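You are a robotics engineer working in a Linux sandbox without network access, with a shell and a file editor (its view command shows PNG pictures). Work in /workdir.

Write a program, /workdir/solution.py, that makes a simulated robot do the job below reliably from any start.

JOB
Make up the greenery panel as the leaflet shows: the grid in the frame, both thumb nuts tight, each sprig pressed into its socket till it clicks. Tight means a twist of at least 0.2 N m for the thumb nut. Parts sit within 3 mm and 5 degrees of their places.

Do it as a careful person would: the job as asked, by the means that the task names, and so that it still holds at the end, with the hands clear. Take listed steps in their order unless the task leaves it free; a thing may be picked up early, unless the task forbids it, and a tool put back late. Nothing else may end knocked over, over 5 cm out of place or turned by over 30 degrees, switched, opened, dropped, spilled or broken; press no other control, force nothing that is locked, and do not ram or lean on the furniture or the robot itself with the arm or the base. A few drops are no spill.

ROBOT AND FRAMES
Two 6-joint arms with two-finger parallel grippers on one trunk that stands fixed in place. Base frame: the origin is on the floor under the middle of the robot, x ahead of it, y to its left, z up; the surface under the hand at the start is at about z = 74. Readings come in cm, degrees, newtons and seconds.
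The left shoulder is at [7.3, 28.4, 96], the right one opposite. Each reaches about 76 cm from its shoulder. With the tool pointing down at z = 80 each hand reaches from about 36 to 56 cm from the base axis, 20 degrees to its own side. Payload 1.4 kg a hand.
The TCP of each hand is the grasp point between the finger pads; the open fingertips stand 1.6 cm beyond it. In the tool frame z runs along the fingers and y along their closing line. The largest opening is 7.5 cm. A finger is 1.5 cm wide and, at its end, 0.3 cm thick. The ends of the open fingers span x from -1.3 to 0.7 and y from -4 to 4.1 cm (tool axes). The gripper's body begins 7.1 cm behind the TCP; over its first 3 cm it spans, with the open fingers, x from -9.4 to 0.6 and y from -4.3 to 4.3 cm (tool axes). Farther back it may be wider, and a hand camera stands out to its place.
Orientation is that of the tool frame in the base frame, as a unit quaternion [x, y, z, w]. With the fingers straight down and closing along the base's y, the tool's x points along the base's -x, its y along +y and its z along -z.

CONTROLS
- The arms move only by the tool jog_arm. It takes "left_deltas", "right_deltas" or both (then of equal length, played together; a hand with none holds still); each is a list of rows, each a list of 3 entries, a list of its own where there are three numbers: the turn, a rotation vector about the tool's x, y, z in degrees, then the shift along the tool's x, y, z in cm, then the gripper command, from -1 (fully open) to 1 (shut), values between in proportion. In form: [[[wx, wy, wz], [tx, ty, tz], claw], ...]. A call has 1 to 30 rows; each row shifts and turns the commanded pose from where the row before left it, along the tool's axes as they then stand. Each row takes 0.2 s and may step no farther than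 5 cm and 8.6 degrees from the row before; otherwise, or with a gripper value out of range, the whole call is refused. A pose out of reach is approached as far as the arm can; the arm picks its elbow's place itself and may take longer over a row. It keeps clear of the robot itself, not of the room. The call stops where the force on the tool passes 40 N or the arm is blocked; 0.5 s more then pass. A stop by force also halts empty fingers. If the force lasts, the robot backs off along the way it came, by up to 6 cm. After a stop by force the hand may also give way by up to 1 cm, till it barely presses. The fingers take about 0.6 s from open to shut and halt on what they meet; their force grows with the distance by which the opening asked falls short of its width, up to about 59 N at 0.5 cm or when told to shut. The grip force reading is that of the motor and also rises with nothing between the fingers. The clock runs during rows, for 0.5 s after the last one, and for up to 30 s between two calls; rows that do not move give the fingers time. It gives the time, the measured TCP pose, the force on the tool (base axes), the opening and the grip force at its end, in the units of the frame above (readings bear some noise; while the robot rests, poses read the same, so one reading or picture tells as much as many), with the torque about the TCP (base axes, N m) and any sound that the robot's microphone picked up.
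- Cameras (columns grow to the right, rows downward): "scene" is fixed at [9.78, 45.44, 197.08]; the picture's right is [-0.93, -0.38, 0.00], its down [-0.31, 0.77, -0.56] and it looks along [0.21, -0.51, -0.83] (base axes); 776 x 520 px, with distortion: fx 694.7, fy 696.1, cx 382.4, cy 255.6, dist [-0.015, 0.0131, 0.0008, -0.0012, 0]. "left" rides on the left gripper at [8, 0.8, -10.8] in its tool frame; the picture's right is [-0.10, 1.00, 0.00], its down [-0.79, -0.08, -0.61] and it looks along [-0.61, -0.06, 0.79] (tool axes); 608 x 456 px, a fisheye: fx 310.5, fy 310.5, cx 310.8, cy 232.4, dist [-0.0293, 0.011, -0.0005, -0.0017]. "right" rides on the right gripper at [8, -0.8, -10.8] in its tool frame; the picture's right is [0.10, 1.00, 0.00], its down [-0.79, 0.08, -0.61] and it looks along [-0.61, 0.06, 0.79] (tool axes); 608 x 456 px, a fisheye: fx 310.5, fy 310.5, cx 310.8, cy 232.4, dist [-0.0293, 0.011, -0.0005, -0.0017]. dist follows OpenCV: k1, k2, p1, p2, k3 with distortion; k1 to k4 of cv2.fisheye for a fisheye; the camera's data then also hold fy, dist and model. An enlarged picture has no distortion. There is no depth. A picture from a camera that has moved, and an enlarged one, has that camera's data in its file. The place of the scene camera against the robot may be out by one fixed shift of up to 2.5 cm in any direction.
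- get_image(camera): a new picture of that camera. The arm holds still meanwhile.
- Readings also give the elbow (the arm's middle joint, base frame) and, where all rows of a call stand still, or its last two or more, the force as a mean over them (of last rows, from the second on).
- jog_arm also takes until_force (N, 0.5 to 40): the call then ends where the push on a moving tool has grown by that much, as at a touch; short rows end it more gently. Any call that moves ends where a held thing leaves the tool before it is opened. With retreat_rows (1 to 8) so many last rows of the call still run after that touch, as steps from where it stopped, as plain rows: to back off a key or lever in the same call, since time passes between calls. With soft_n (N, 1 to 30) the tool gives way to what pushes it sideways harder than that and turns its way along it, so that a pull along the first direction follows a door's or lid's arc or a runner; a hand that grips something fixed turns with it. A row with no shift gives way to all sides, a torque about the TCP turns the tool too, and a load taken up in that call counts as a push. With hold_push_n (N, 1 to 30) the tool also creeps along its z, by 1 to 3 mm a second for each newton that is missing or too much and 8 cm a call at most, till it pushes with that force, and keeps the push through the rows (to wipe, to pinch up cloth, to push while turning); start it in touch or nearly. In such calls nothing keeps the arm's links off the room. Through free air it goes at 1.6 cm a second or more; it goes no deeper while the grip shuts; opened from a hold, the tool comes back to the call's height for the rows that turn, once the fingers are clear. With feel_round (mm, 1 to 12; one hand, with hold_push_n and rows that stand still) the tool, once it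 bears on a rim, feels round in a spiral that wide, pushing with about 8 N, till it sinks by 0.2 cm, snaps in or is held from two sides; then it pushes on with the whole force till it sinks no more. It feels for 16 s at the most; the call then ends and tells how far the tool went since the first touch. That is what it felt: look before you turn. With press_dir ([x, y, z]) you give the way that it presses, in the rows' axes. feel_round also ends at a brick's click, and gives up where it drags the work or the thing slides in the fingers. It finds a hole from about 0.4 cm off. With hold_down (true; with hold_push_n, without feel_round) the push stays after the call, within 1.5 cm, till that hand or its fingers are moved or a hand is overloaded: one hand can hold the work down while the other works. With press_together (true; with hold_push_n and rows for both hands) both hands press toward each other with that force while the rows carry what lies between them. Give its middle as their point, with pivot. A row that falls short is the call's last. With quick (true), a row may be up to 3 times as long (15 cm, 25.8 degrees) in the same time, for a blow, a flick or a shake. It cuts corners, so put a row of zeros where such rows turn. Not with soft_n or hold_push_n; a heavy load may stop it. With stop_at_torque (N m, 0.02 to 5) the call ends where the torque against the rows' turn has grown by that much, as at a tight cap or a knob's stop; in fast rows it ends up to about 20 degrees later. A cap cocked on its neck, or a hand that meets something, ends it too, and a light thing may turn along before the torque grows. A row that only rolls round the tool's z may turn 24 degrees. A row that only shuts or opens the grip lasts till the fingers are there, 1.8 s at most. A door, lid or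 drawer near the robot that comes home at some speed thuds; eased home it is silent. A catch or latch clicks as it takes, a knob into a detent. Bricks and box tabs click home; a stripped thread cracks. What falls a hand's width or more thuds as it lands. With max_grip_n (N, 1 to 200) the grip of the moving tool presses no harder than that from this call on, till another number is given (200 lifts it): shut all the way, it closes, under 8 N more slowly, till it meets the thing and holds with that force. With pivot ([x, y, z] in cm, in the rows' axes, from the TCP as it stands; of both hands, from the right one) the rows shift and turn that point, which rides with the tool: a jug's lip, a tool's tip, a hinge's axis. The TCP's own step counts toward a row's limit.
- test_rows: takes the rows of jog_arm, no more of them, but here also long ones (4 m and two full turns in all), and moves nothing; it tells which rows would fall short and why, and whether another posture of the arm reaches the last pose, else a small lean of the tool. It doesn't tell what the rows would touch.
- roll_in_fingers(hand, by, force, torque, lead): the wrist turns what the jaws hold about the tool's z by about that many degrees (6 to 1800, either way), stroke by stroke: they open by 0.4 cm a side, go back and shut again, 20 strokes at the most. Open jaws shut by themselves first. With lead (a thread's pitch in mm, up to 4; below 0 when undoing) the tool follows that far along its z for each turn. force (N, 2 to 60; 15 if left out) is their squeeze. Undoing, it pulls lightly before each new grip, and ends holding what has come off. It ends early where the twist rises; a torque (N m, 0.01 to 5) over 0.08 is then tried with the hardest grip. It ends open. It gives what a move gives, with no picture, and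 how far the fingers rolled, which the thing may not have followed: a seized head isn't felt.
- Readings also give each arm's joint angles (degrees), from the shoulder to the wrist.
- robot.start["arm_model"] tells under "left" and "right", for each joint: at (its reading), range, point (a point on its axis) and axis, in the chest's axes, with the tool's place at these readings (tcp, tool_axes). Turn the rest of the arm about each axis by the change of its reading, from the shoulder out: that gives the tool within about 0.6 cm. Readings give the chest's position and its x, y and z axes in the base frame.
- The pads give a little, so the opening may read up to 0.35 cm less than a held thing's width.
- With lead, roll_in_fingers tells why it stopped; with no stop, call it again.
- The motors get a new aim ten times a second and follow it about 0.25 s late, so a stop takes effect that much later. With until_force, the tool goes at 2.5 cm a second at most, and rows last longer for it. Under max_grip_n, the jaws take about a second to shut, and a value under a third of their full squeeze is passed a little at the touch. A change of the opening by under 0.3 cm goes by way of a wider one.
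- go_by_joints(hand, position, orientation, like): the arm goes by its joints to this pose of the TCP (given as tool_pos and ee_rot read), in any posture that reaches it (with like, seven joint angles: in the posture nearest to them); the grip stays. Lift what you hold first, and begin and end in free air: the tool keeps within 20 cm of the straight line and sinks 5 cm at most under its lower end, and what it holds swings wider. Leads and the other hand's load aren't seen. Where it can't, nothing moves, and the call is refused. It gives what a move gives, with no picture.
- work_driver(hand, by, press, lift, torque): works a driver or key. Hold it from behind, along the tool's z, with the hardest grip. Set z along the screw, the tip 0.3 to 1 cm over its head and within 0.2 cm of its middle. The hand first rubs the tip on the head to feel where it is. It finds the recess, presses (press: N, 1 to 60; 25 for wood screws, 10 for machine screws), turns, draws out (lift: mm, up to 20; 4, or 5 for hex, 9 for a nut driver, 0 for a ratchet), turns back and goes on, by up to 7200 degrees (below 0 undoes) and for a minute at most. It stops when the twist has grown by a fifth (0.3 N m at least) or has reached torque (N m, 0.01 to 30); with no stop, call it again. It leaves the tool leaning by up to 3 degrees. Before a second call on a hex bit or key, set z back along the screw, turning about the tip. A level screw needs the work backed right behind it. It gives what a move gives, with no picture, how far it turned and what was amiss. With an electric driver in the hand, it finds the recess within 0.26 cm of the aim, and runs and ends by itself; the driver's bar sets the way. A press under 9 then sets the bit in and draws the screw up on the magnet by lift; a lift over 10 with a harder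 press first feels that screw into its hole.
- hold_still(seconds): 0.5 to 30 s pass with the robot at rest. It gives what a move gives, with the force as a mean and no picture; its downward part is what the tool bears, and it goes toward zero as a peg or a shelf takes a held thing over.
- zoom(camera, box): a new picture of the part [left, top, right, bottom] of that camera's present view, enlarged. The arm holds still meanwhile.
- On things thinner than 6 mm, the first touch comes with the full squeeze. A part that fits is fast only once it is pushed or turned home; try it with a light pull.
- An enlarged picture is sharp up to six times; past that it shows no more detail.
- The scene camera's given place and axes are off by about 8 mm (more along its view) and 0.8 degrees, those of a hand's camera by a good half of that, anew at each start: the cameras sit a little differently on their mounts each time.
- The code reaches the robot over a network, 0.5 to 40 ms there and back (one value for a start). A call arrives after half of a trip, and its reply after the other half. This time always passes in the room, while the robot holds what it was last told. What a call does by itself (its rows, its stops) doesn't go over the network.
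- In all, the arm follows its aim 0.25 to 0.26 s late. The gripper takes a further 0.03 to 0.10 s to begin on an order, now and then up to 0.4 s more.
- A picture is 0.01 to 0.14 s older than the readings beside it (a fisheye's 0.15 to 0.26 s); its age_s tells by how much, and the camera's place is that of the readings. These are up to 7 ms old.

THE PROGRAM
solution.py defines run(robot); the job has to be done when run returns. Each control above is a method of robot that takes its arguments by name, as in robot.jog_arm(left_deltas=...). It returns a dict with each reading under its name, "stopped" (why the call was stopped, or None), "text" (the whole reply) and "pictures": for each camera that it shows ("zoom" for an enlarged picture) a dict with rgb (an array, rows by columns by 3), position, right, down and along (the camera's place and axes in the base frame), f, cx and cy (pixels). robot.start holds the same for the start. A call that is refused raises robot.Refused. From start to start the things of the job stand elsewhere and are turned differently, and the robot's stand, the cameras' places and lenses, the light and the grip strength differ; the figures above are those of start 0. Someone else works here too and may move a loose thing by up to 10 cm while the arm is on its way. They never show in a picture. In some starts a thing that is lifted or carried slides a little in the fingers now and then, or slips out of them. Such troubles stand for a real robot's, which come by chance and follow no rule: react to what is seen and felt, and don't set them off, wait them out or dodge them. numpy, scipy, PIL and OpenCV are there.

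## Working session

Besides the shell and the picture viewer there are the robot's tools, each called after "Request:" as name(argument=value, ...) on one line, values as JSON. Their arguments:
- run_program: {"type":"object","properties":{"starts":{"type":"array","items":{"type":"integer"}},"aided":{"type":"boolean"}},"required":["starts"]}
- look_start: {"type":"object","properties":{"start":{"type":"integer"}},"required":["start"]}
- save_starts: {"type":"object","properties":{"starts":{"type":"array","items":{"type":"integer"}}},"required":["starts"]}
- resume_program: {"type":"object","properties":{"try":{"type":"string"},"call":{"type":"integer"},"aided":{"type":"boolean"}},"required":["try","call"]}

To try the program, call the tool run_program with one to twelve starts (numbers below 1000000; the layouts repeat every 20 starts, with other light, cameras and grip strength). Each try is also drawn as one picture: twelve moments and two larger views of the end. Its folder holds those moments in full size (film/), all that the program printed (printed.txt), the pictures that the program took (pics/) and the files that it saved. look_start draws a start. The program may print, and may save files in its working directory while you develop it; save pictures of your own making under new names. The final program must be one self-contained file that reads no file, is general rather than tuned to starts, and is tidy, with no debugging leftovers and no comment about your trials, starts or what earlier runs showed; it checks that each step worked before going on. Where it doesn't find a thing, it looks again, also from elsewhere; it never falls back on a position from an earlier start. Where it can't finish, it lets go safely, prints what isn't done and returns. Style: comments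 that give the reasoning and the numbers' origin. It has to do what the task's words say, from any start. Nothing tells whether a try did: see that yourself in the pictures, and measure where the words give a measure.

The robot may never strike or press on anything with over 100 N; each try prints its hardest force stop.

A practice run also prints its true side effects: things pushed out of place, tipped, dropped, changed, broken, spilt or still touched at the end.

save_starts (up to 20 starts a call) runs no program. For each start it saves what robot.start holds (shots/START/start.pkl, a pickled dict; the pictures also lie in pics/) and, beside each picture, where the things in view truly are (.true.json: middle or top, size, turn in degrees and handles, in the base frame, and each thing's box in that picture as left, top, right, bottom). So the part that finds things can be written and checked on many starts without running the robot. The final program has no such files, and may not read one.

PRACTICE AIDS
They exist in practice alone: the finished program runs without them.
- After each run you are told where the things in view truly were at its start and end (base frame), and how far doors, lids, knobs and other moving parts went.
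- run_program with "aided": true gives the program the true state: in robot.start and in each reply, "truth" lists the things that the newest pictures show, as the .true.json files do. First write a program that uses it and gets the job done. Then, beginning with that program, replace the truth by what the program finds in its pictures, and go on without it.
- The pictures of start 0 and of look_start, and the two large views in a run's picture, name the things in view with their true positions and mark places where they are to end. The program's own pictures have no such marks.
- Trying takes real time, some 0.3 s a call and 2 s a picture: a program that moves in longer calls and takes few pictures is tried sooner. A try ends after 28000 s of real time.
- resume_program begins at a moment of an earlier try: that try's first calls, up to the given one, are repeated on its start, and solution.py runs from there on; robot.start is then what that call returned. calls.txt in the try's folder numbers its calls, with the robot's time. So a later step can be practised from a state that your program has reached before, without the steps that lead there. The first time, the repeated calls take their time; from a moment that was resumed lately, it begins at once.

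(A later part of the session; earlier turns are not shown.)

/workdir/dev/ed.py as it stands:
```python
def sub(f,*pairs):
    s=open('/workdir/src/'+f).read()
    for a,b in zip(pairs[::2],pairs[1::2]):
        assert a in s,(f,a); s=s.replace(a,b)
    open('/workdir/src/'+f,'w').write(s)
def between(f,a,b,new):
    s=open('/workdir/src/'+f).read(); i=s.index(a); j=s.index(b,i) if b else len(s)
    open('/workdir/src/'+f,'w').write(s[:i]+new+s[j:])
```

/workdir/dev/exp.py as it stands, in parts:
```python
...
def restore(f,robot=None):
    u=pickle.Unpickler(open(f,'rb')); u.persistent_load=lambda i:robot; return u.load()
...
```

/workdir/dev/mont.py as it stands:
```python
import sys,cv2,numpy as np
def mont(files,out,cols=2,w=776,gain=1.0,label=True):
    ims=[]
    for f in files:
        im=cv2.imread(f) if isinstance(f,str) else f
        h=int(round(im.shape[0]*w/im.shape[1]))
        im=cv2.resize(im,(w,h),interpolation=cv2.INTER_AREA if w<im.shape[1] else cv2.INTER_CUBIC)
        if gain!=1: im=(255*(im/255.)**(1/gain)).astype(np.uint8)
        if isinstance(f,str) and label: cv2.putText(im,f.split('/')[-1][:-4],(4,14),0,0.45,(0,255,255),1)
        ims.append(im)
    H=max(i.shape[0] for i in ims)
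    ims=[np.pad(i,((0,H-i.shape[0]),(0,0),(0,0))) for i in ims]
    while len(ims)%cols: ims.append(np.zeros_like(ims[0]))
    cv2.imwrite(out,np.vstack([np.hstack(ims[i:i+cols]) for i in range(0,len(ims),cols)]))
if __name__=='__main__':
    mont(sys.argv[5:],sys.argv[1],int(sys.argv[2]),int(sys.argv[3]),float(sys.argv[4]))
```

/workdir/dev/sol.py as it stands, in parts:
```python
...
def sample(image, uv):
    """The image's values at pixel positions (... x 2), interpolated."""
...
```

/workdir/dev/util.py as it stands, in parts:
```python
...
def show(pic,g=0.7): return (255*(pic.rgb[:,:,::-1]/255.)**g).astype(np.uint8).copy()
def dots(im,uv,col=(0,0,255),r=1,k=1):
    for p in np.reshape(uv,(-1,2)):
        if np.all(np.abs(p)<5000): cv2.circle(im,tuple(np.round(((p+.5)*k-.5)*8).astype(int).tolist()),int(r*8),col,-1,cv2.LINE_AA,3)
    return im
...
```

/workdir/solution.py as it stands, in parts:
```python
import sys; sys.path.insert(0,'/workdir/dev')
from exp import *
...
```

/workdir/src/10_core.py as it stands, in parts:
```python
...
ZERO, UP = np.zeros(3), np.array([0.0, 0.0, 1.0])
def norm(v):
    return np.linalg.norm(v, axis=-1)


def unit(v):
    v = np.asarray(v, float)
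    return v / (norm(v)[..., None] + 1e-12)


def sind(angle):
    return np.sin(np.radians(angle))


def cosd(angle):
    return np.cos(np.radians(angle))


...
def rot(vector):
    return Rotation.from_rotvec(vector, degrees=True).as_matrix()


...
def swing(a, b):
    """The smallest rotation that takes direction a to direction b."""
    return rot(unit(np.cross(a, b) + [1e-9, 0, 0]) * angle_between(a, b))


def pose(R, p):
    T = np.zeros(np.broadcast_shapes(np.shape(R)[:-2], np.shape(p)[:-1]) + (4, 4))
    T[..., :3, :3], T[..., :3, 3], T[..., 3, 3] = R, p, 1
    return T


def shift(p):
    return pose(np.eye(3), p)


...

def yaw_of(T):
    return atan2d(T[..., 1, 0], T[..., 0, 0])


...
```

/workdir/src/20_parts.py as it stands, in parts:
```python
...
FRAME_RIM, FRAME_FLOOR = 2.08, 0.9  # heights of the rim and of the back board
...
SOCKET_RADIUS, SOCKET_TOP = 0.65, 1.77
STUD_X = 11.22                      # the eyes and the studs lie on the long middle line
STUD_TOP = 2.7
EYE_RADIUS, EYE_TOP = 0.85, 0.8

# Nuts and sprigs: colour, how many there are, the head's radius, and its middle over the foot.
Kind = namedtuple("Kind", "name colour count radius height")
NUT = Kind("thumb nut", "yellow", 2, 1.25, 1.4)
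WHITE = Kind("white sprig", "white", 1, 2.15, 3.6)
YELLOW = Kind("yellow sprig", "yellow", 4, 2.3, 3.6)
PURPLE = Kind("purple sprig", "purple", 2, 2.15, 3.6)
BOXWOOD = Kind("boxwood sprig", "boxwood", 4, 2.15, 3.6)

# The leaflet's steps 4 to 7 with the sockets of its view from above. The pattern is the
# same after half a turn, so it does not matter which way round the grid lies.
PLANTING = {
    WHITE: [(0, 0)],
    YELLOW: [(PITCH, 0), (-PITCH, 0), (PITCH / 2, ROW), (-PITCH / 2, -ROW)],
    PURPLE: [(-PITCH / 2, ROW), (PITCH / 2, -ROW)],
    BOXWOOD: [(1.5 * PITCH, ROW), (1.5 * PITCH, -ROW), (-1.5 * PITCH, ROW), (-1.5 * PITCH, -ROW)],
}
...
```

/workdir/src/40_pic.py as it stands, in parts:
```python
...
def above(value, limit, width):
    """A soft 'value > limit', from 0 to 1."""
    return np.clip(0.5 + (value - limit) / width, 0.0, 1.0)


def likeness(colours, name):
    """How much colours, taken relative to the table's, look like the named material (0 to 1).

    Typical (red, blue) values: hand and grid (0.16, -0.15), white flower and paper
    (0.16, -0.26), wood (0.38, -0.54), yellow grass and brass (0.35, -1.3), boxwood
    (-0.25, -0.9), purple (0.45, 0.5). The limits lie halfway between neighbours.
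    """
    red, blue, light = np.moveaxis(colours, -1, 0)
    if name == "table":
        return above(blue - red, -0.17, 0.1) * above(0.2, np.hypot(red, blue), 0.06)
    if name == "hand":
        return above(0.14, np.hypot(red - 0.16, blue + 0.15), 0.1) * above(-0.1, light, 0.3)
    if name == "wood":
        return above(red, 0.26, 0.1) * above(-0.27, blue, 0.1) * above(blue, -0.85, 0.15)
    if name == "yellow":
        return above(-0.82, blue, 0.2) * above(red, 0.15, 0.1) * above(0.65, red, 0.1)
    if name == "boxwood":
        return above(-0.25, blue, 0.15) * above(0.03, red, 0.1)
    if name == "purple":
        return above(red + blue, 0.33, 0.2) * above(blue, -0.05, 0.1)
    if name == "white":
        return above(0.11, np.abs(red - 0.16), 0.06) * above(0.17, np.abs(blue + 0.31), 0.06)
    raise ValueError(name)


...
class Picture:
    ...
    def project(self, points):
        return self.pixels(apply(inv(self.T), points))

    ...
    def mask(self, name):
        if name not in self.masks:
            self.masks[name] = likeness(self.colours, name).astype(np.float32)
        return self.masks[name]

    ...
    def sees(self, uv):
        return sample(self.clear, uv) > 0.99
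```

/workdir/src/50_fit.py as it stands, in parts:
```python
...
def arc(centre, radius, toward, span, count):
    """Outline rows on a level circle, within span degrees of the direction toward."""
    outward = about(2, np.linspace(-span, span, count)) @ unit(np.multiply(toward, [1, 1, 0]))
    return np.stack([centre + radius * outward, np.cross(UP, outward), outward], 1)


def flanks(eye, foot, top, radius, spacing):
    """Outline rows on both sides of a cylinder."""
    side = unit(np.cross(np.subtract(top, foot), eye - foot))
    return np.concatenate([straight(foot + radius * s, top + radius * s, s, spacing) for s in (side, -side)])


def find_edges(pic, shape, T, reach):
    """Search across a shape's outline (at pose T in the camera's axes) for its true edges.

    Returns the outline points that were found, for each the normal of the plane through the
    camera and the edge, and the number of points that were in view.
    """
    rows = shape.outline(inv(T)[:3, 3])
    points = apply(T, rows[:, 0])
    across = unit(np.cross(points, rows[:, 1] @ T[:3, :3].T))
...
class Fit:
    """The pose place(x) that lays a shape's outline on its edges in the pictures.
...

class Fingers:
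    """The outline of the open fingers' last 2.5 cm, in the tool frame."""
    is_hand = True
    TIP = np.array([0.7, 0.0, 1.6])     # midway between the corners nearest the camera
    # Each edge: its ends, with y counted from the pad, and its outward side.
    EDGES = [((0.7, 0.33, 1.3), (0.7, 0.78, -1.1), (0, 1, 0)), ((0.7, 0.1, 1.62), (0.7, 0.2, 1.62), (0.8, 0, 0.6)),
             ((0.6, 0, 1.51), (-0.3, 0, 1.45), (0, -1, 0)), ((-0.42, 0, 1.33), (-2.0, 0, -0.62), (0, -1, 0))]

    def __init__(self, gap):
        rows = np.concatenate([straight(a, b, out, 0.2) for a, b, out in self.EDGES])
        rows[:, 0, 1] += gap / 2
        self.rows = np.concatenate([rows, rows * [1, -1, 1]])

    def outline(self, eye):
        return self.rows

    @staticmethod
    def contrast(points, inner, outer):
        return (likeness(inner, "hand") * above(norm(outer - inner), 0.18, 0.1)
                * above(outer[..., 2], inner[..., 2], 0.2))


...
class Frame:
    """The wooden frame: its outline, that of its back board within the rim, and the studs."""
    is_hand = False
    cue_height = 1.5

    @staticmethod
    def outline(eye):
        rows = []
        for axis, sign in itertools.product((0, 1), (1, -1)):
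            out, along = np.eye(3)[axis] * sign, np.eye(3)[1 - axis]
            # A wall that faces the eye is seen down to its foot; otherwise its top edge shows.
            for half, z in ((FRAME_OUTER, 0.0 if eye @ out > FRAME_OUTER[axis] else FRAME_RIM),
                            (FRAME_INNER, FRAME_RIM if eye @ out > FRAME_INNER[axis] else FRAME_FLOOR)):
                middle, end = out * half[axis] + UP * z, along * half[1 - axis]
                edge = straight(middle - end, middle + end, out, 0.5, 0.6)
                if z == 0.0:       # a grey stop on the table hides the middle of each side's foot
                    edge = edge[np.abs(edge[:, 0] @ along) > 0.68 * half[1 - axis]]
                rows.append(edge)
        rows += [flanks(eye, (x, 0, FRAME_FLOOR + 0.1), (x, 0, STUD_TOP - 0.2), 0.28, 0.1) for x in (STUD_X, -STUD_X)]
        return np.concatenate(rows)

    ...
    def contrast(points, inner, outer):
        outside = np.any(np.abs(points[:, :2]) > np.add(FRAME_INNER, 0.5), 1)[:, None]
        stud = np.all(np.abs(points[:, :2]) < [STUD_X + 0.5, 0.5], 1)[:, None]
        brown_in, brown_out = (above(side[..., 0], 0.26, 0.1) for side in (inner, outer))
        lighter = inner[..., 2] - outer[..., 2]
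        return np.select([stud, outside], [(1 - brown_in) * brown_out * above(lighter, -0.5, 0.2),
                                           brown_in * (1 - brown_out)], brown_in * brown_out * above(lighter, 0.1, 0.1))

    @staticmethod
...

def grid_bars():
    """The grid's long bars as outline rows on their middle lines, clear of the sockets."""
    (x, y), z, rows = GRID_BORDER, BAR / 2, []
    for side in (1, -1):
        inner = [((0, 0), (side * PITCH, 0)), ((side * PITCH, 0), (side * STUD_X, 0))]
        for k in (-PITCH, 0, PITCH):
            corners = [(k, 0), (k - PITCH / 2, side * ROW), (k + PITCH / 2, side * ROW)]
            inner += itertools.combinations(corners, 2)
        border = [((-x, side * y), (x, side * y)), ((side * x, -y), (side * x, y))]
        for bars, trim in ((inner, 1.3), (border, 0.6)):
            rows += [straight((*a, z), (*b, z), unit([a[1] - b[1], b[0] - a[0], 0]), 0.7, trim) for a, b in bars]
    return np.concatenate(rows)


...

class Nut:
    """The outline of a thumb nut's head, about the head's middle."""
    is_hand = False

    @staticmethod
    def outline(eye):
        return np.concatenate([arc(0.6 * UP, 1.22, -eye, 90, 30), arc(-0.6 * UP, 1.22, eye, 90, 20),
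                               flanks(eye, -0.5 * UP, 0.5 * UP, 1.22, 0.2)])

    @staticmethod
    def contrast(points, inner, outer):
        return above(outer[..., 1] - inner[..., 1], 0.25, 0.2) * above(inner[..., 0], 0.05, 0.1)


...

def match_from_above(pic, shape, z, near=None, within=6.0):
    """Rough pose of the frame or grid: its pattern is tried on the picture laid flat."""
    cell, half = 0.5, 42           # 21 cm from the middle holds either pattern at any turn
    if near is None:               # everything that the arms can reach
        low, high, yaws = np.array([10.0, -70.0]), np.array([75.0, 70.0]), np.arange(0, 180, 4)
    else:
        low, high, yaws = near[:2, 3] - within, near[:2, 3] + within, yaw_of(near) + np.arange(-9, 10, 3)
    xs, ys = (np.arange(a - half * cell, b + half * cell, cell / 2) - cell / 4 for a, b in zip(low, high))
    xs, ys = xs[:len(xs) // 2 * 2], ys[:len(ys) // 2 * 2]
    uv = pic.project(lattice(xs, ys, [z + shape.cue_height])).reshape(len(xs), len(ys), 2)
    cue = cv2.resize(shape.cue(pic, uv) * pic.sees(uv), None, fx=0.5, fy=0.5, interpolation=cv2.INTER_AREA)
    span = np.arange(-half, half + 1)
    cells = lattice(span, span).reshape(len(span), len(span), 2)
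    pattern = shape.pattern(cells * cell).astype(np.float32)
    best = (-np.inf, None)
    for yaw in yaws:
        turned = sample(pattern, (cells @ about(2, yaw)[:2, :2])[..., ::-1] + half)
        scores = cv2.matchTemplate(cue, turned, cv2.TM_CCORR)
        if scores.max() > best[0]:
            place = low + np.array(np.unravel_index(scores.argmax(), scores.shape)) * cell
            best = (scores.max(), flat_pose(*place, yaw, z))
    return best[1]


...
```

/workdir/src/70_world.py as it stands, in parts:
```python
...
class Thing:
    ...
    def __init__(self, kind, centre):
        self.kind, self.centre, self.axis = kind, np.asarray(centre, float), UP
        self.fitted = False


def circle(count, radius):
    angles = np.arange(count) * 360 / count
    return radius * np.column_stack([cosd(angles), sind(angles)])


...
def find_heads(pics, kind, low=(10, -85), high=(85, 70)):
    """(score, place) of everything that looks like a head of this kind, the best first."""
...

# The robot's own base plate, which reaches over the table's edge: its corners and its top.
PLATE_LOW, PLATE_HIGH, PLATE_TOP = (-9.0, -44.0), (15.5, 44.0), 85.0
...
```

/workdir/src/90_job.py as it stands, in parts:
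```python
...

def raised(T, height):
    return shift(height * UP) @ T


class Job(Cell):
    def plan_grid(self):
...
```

View /workdir/view/a.png

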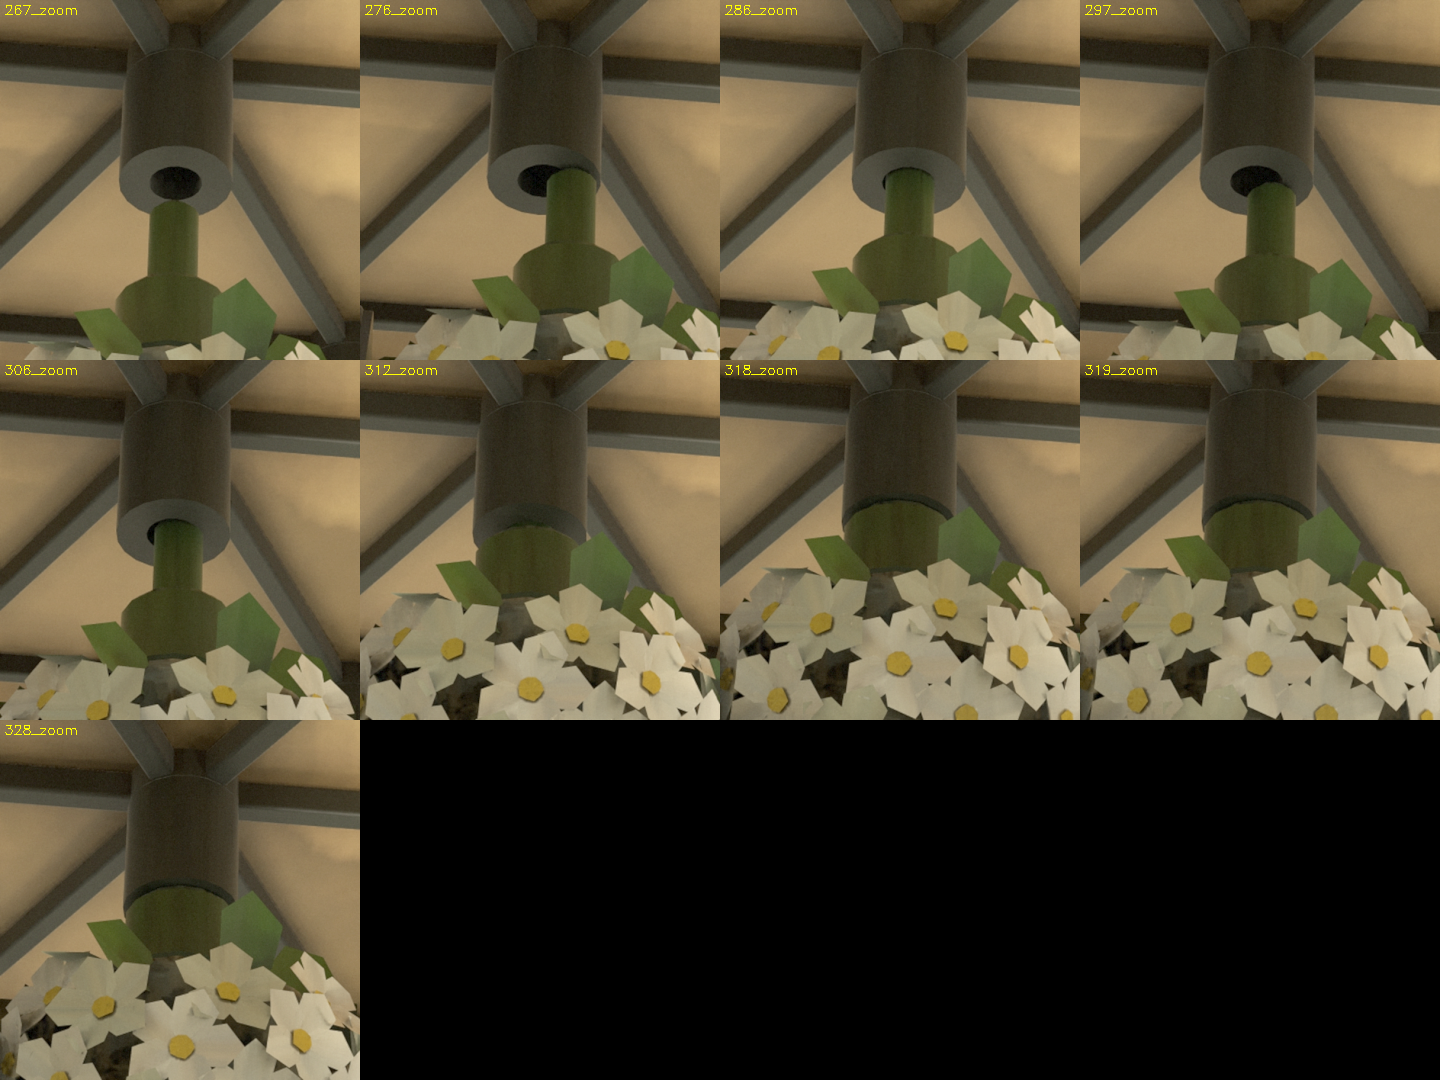

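```bash
cd /workdir; cat > dev/t6.py <<'E'
from exp import *
J,D,T2,HOLD=restore('/workdir/runs/014_start1/s.pkl'); arm=J.arms[1]
for p,pts in ((D['up'],[(264,112),(264,148),(305,152),(230,110)]),(D['down'],[(268,110),(268,150),(305,155),(230,110)]),(D['sock'][1],[(264,112),(264,148),(305,152),(230,110),(264,82),(285,80),(264,40)])):
    print([sample(p.colours,np.array([[u,v]])*608/520)[0] for u,v in pts])
J2,D2=restore('/workdir/runs/009_start1/d.pkl'); print({k:len(v) for k,v in D2.items()})
E
cd dev; python3 t6.py; cd ..; ls runs/009_start1/pics/*zoom.png | wc -l; python3 dev/mont.py view/a.png 6 300 1.5 $(ls runs/009_start1/pics/*zoom.png | tail -18)
```

```text
[array([-0.19, -0.41, -1.24], dtype=float32), array([-0.12, -0.45, -1.28], dtype=float32), array([-0.21, -1.04, -1.24], dtype=float32), array([-0.01,  0.01, -0.01], dtype=float32)]
[array([-0.22, -0.33, -1.62], dtype=float32), array([-0.19, -0.39, -1.41], dtype=float32), array([-0.31, -0.98, -1.41], dtype=float32), array([ 0.04, -0.05, -0.78], dtype=float32)]
[array([ 0.03, -0.86, -1.7 ], dtype=float32), array([ 0.1 , -1.03, -1.68], dtype=float32), array([-0.12, -0.83, -1.03], dtype=float32), array([ 0.34, -0.45, -0.45], dtype=float32), array([ 0.02, -0.18, -2.8 ], dtype=float32), array([ 0.13, -0.29, -1.37], dtype=float32), array([ 0.17, -0.28, -2.2 ], dtype=float32)]
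{'panel': 12, 'things': 7}
39
```

View /workdir/view/a.png

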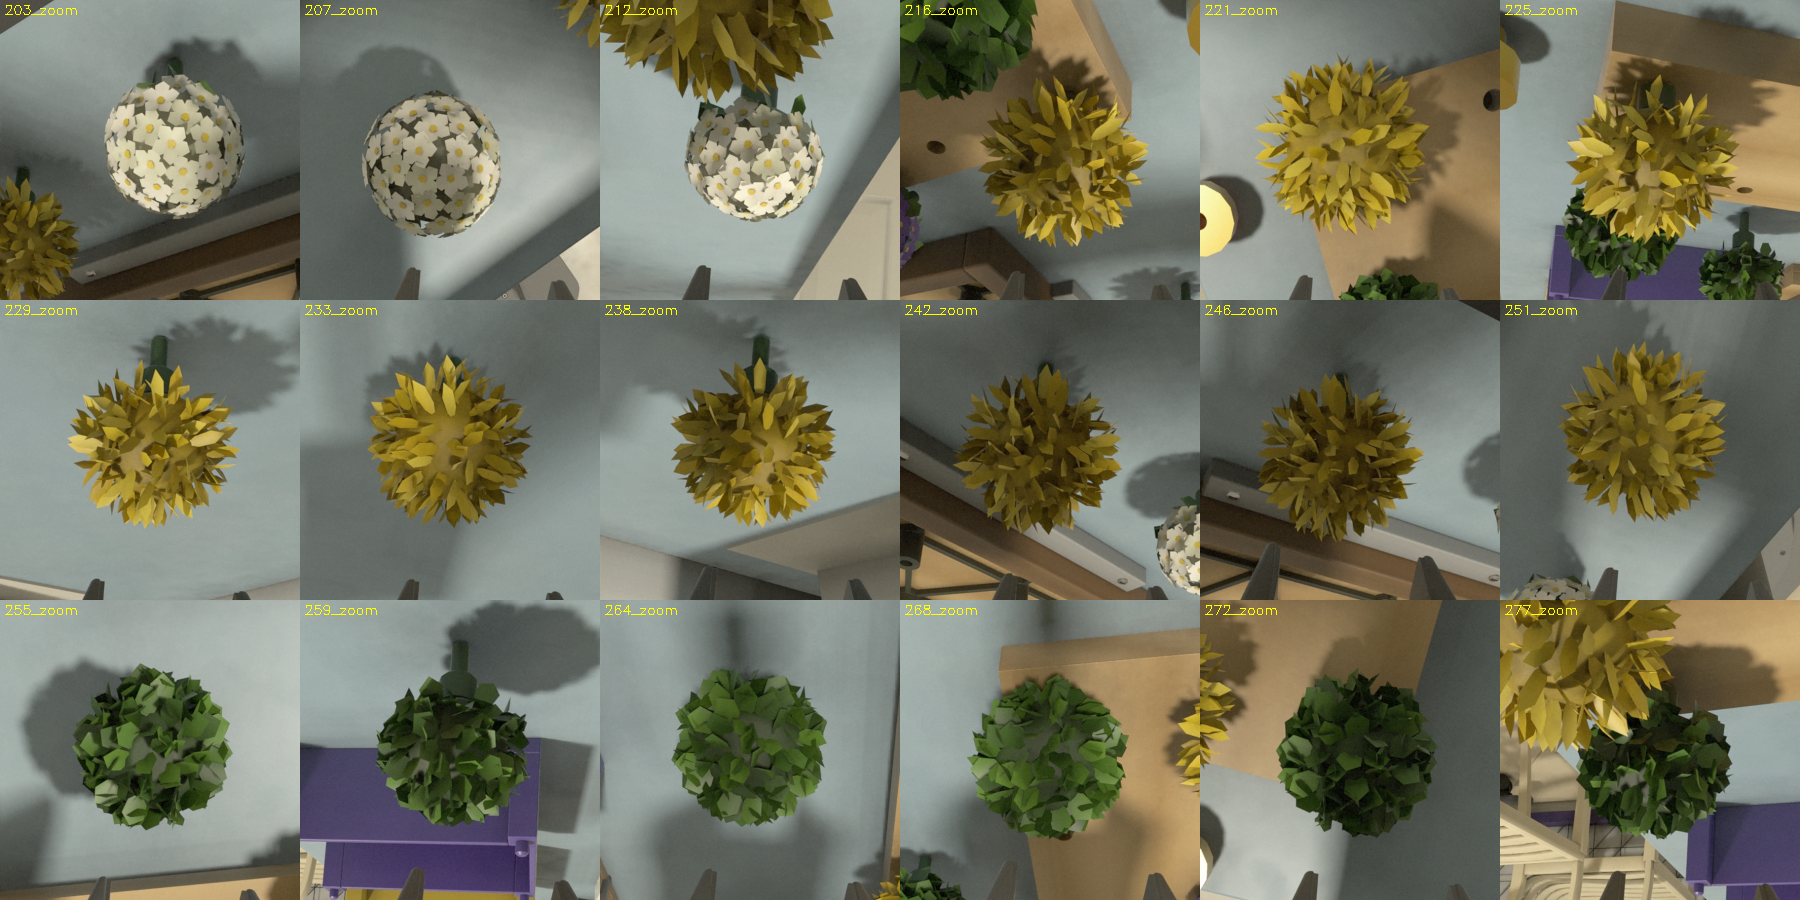

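```bash
cd /workdir; cat > /tmp/e.py <<'E'
import sys; sys.path.insert(0,'/workdir/dev')
from ed import *
between('20_parts.py','STUD_X = 11.22','# The leaflet','''STUD_X = 11.22                     # the eyes and the studs lie on the long middle line
STUD_RADIUS, STUD_TOP = 0.29, 2.7
EYE_RADIUS, EYE_TOP = 0.85, 0.8
STEM_RADIUS, STEM_LENGTH, COLLAR_RADIUS = 0.27, 1.2, 0.6

# Nuts and sprigs have their origin in the middle of the head and z pointing away from the foot.
# Each kind: its colour, how many there are, the head's radius, and its middle over the foot.
Kind = namedtuple("Kind", "name colour count radius height")
NUT = Kind("thumb nut", "yellow", 2, 1.25, 1.4)
WHITE = Kind("white sprig", "white", 1, 2.15, 3.6)
YELLOW = Kind("yellow sprig", "yellow", 4, 2.3, 3.6)
PURPLE = Kind("purple sprig", "purple", 2, 2.15, 3.6)
BOXWOOD = Kind("boxwood sprig", "boxwood", 4, 2.15, 3.6)

''')
sub('10_core.py','''def yaw_of(T):''','''def raised(T, height):
    return shift(height * UP) @ T


def yaw_of(T):''')
sub('40_pic.py','''    if name == "purple":''','''    if name == "stem":             # light thrown back by wood moves it from (-0.2, -0.4) to (0.1, -1.0)
        return above(-0.19, red + 0.45 * blue, 0.1) * above(0.2, red, 0.1)
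    if name == "purple":''','''above(0.03, red, 0.1)''','''above(0.29, np.abs(red + 0.26), 0.1)''')
sub('50_fit.py','''class Fingers:''','''def fit_near(pics, shape, guess, turn, level, height, reaches):
    """A fit round a guess that may be tilted and turned by turn (two angles), and shifted by level and height."""
    return Fit(pics, shape, lambda x: pose(guess[:3, :3] @ rot(x[:3]), guess[:3, 3] + x[3:]),
               [turn[0], turn[0], turn[1], level, level, height], reaches)


class Fingers:''','''def find_edges(''','''def post(eye, foot, top, radius):
    """Outline rows all round an upright cylinder."""
    foot, top = np.asarray(foot, float), np.asarray(top, float)
    return np.concatenate([arc(top, radius, (top - eye) * np.sign(eye[2] - top[2]), 80, 18),
                           arc(foot, radius, (eye - foot) * np.sign(eye[2] - foot[2]), 80, 18),
                           flanks(eye, foot + 0.1 * UP, top - 0.1 * UP, radius, 0.1)])


def find_edges(''','''"""The wooden frame: its outline, that of its back board within the rim, and the studs."""''','''"""The wooden frame: its outline and that of its back board within the rim."""''',
'''        rows += [flanks(eye, (x, 0, FRAME_FLOOR + 0.1), (x, 0, STUD_TOP - 0.2), 0.28, 0.1) for x in (STUD_X, -STUD_X)]
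''','','''        stud = np.all(np.abs(points[:, :2]) < [STUD_X + 0.5, 0.5], 1)[:, None]
''','','''        return np.select([stud, outside], [(1 - brown_in) * brown_out * above(lighter, -0.5, 0.2),
                                           brown_in * (1 - brown_out)], brown_in * brown_out * above(lighter, 0.1, 0.1))
''','''        return brown_in * np.where(outside, 1 - brown_out, brown_out * above(lighter, 0.1, 0.1))
''','''def grid_bars():''','''class Studs:
    """The frame's two studs: bright steel against the wood."""
    is_hand = False

    @staticmethod
    def outline(eye):
        return np.concatenate([post(eye, (x, 0, FRAME_FLOOR), (x, 0, STUD_TOP - 0.05), STUD_RADIUS)
                               for x in (STUD_X, -STUD_X)])

    @staticmethod
    def contrast(points, inner, outer):
        return above(outer[..., 0] - inner[..., 0], 0.06, 0.04) * above(inner[..., 2] - outer[..., 2], -0.6, 0.2)


def grid_bars():''')
between('50_fit.py','class Nut:','def match_from_above','''class Socket:
    """One socket, about the middle of its top: dark against the wood, and its hole darker still."""
    is_hand = False

    @staticmethod
    def outline(eye):
        return np.concatenate([post(eye, -SOCKET_TOP * UP, ZERO, SOCKET_RADIUS), arc(ZERO, 0.29, eye, 170, 30)])

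    @staticmethod
    def contrast(points, inner, outer):
        return above(outer[..., 2] - inner[..., 2], 0.25, 0.2) * above(0.3, norm(inner[..., :2] - [0.14, -0.25]), 0.1)


class Nut:
    """A thumb nut's head, and as much of its neck as stands out from behind that."""
    is_hand = False

    @staticmethod
    def outline(eye):
        neck = post(eye, -NUT.height * UP, -0.6 * UP, 0.7)
        sight = neck[:, None, 0] + np.linspace(-3, 3, 40)[:, None] * unit(eye)
        on_head = ((norm(sight[..., :2]) < 1.3) & (np.abs(sight[..., 2]) < 0.7)).any(1)
        return np.concatenate([post(eye, -0.6 * UP, 0.6 * UP, 1.22), neck[~on_head]])

    @staticmethod
    def contrast(points, inner, outer):
        return above(outer[..., 1] - inner[..., 1], 0.25, 0.2) * above(inner[..., 0], 0.05, 0.1)


class Head:
    """A sprig's head, taken for a ball."""
    is_hand = False

    def __init__(self, kind):
        self.kind = kind

    def outline(self, eye):
        return arc(ZERO, self.kind.radius, (1, 0, 0), 178.5, 120) @ swing(UP, eye).T

    def contrast(self, points, inner, outer):
        return likeness(inner, self.kind.colour) * (1 - likeness(outer, self.kind.colour))


class Stem:
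    """A sprig's green stem."""
    is_hand = False
    TIP = -WHITE.height * UP

    @classmethod
    def outline(cls, eye):
        return post(eye, cls.TIP, cls.TIP + STEM_LENGTH * UP, STEM_RADIUS)[18:]     # its top is in the collar

    @staticmethod
    def contrast(points, inner, outer):
        return likeness(inner, "stem") * (1 - likeness(outer, "stem"))


''')
sub('70_world.py','''        self.fitted = False

''','''        self.fitted = False

    @property
    def T(self):
        return pose(swing(UP, self.axis), self.centre)

''','''# The robot's own base plate''','''DIRECTIONS = np.concatenate([np.insert(circle(int(90 * sind(tilt)) + 1, sind(tilt)), 2, cosd(tilt), 1)
                             for tilt in range(0, 181, 4)])


def stem_scores(pics, kind, centre):
    """How well a sprig's axis in each of DIRECTIONS agrees with the pictures.

    Each picture gives up to 0.5 where it shows the stem, down to -0.5 where it shows none,
    and 0 where the stem would be hidden.
    """
    total = np.zeros(len(DIRECTIONS))
    spine = centre - np.linspace(2.55, 3.45, 5)[:, None] * DIRECTIONS[:, None]
    for pic in pics:
        sight = unit(centre - pic.T[:3, 3])
        across = unit(np.cross(DIRECTIONS, sight))[:, None]
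        green = [sample(pic.mask("stem"), pic.project(spine + d * across)) for d in (-0.6, -0.12, 0.12, 0.6)]
        beyond = sample(pic.mask("stem"), pic.project(centre - 4.2 * DIRECTIONS[:, None]))
        on_head = norm(np.cross(spine - centre, sight)) < kind.radius + 0.2
        in_front = ((spine - centre) @ sight < 0) & (kind != BOXWOOD)
        shown = (in_front | ~on_head) & pic.sees(pic.project(spine))
        apart = np.where(on_head, 0.5, 1 - (green[0] + green[3] + beyond) / 2)
        total += np.mean(shown * np.minimum((green[1] + green[2]) / 2 - 0.5, apart / 2), 1)
    return total


# The robot's own base plate''')
E
python3 /tmp/e.py; sed -i '/^def raised/,+2d' src/90_job.py; dev/build.sh; cat > dev/t6.py <<'E'
from exp import *
J,c,z,here=restore('/workdir/runs/012_start1/tight.pkl'); arm=J.arms[1]
J2,D2=restore('/workdir/runs/009_start1/d.pkl'); K={k.name:k for k in (NUT,*PLANTING)}
ims=[]
for e in D2['things']:
    t,views=e[0],e[1]; kind=K[t.kind.name]
    for v in views:
        for p in v: p.arm=arm
    W=[v[0] for v in views]; Z=[v[1] for v in views]; print(kind.name)
    for i,j in ((0,1),(0,2),(1,2)):
        s,c=min(find_heads([W[i],W[j]],kind,t.centre[:2]-13,t.centre[:2]+13),key=lambda f:norm(f[1]-t.centre))
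        f=fit_near([Z[i],Z[j]],Nut if kind==NUT else Head(kind),shift(c),(0,0),1,1,(1.2,.8,.6))
        sc=stem_scores([Z[i],Z[j]],kind,f.T[:3,3])
        print('  %.2f'%s,f.count,'%.2f'%f.support,f.T[:3,3],'%.2f %.2f'%(sc.max(),sc[0]),DIRECTIONS[sc.argmax()])
    if kind==PURPLE:
        for p in Z: ims.append(dots(show(p),p.project(f.T[:3,3]-np.linspace(0,3.6,10)[:,None]*DIRECTIONS[sc.argmax()]),r=3))
for e in D2['panel']: print(len(e),end=' ')
if ims: mont(ims,'/workdir/view/a.png',3,400)
E
cd dev; python3 t6.py
```

```text
thumb nut
  0.96 112 1.00 [ 22.13 -45.53  75.64] 0.00 0.00 [0. 0. 1.]
  0.62 56 0.46 [ 22.06 -45.48  75.78] 0.00 -0.50 [-0.18  0.36  0.91]
  0.64 56 0.44 [ 22.18 -45.57  76.04] -0.10 -0.50 [-0.26  0.22  0.94]
white sprig
  0.92 198 0.82 [ 26.36 -19.4   77.88] 0.18 0.10 [ 0.04 -0.05  1.  ]
  0.84 167 0.70 [ 26.33 -19.41  77.76] -0.02 -0.30 [-0.55 -0.42  0.72]
  0.95 192 0.80 [ 26.29 -19.34  77.59] 0.10 -0.40 [ 0.45 -0.38  0.81]
yellow sprig
  0.94 165 0.69 [ 27.74 -44.22  78.3 ] 0.00 -0.20 [-0.1  -0.09  0.99]
  0.88 163 0.68 [ 27.74 -44.18  78.25] 0.05 -0.60 [ 0.09 -0.98  0.17]
  0.98 152 0.63 [ 27.78 -44.25  78.23] 0.05 -0.40 [-0.15  0.31  0.94]
yellow sprig
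  0.96 156 0.65 [ 65.98 -44.58  77.76] 0.37 0.17 [ 0.04 -0.05  1.  ]
  0.89 157 0.65 [ 65.78 -44.41  77.79] 0.46 0.20 [-0.06 -0.03  1.  ]
  0.92 181 0.75 [ 65.59 -44.63  77.96] 0.21 0.20 [0.04 0.05 1.  ]
yellow sprig
  0.91 176 0.73 [ 27.59 -27.81  77.93] 0.00 -0.03 [-0.14 -0.03  0.99]
  0.95 162 0.68 [ 27.77 -27.68  77.75] 0.00 0.00 [0. 0. 1.]
  0.95 179 0.75 [ 27.81 -27.72  77.83] 0.00 -0.10 [-0.06  0.03  1.  ]
boxwood sprig
  0.97 168 0.70 [ 35.92 -57.19  77.9 ] 0.49 0.40 [-0.02 -0.07  1.  ]
  0.99 176 0.73 [ 35.64 -57.37  78.26] 0.30 0.00 [-0.02  0.69  0.72]
  0.97 184 0.77 [ 35.86 -57.25  77.9 ] 0.48 0.39 [-0.05 -0.13  0.99]
boxwood sprig
  0.90 166 0.69 [ 27.71 -50.92  78.66] 0.20 0.00 [ 0.24 -0.13  0.96]
  0.94 158 0.66 [ 27.89 -50.95  78.3 ] 0.15 -0.34 [-0.46  0.52  0.72]
  0.84 147 0.61 [ 27.94 -50.87  78.34] 0.16 -0.33 [-0.47  0.58  0.67]
1 1 1 1 1 1 4 4 4 4 4 4 
```

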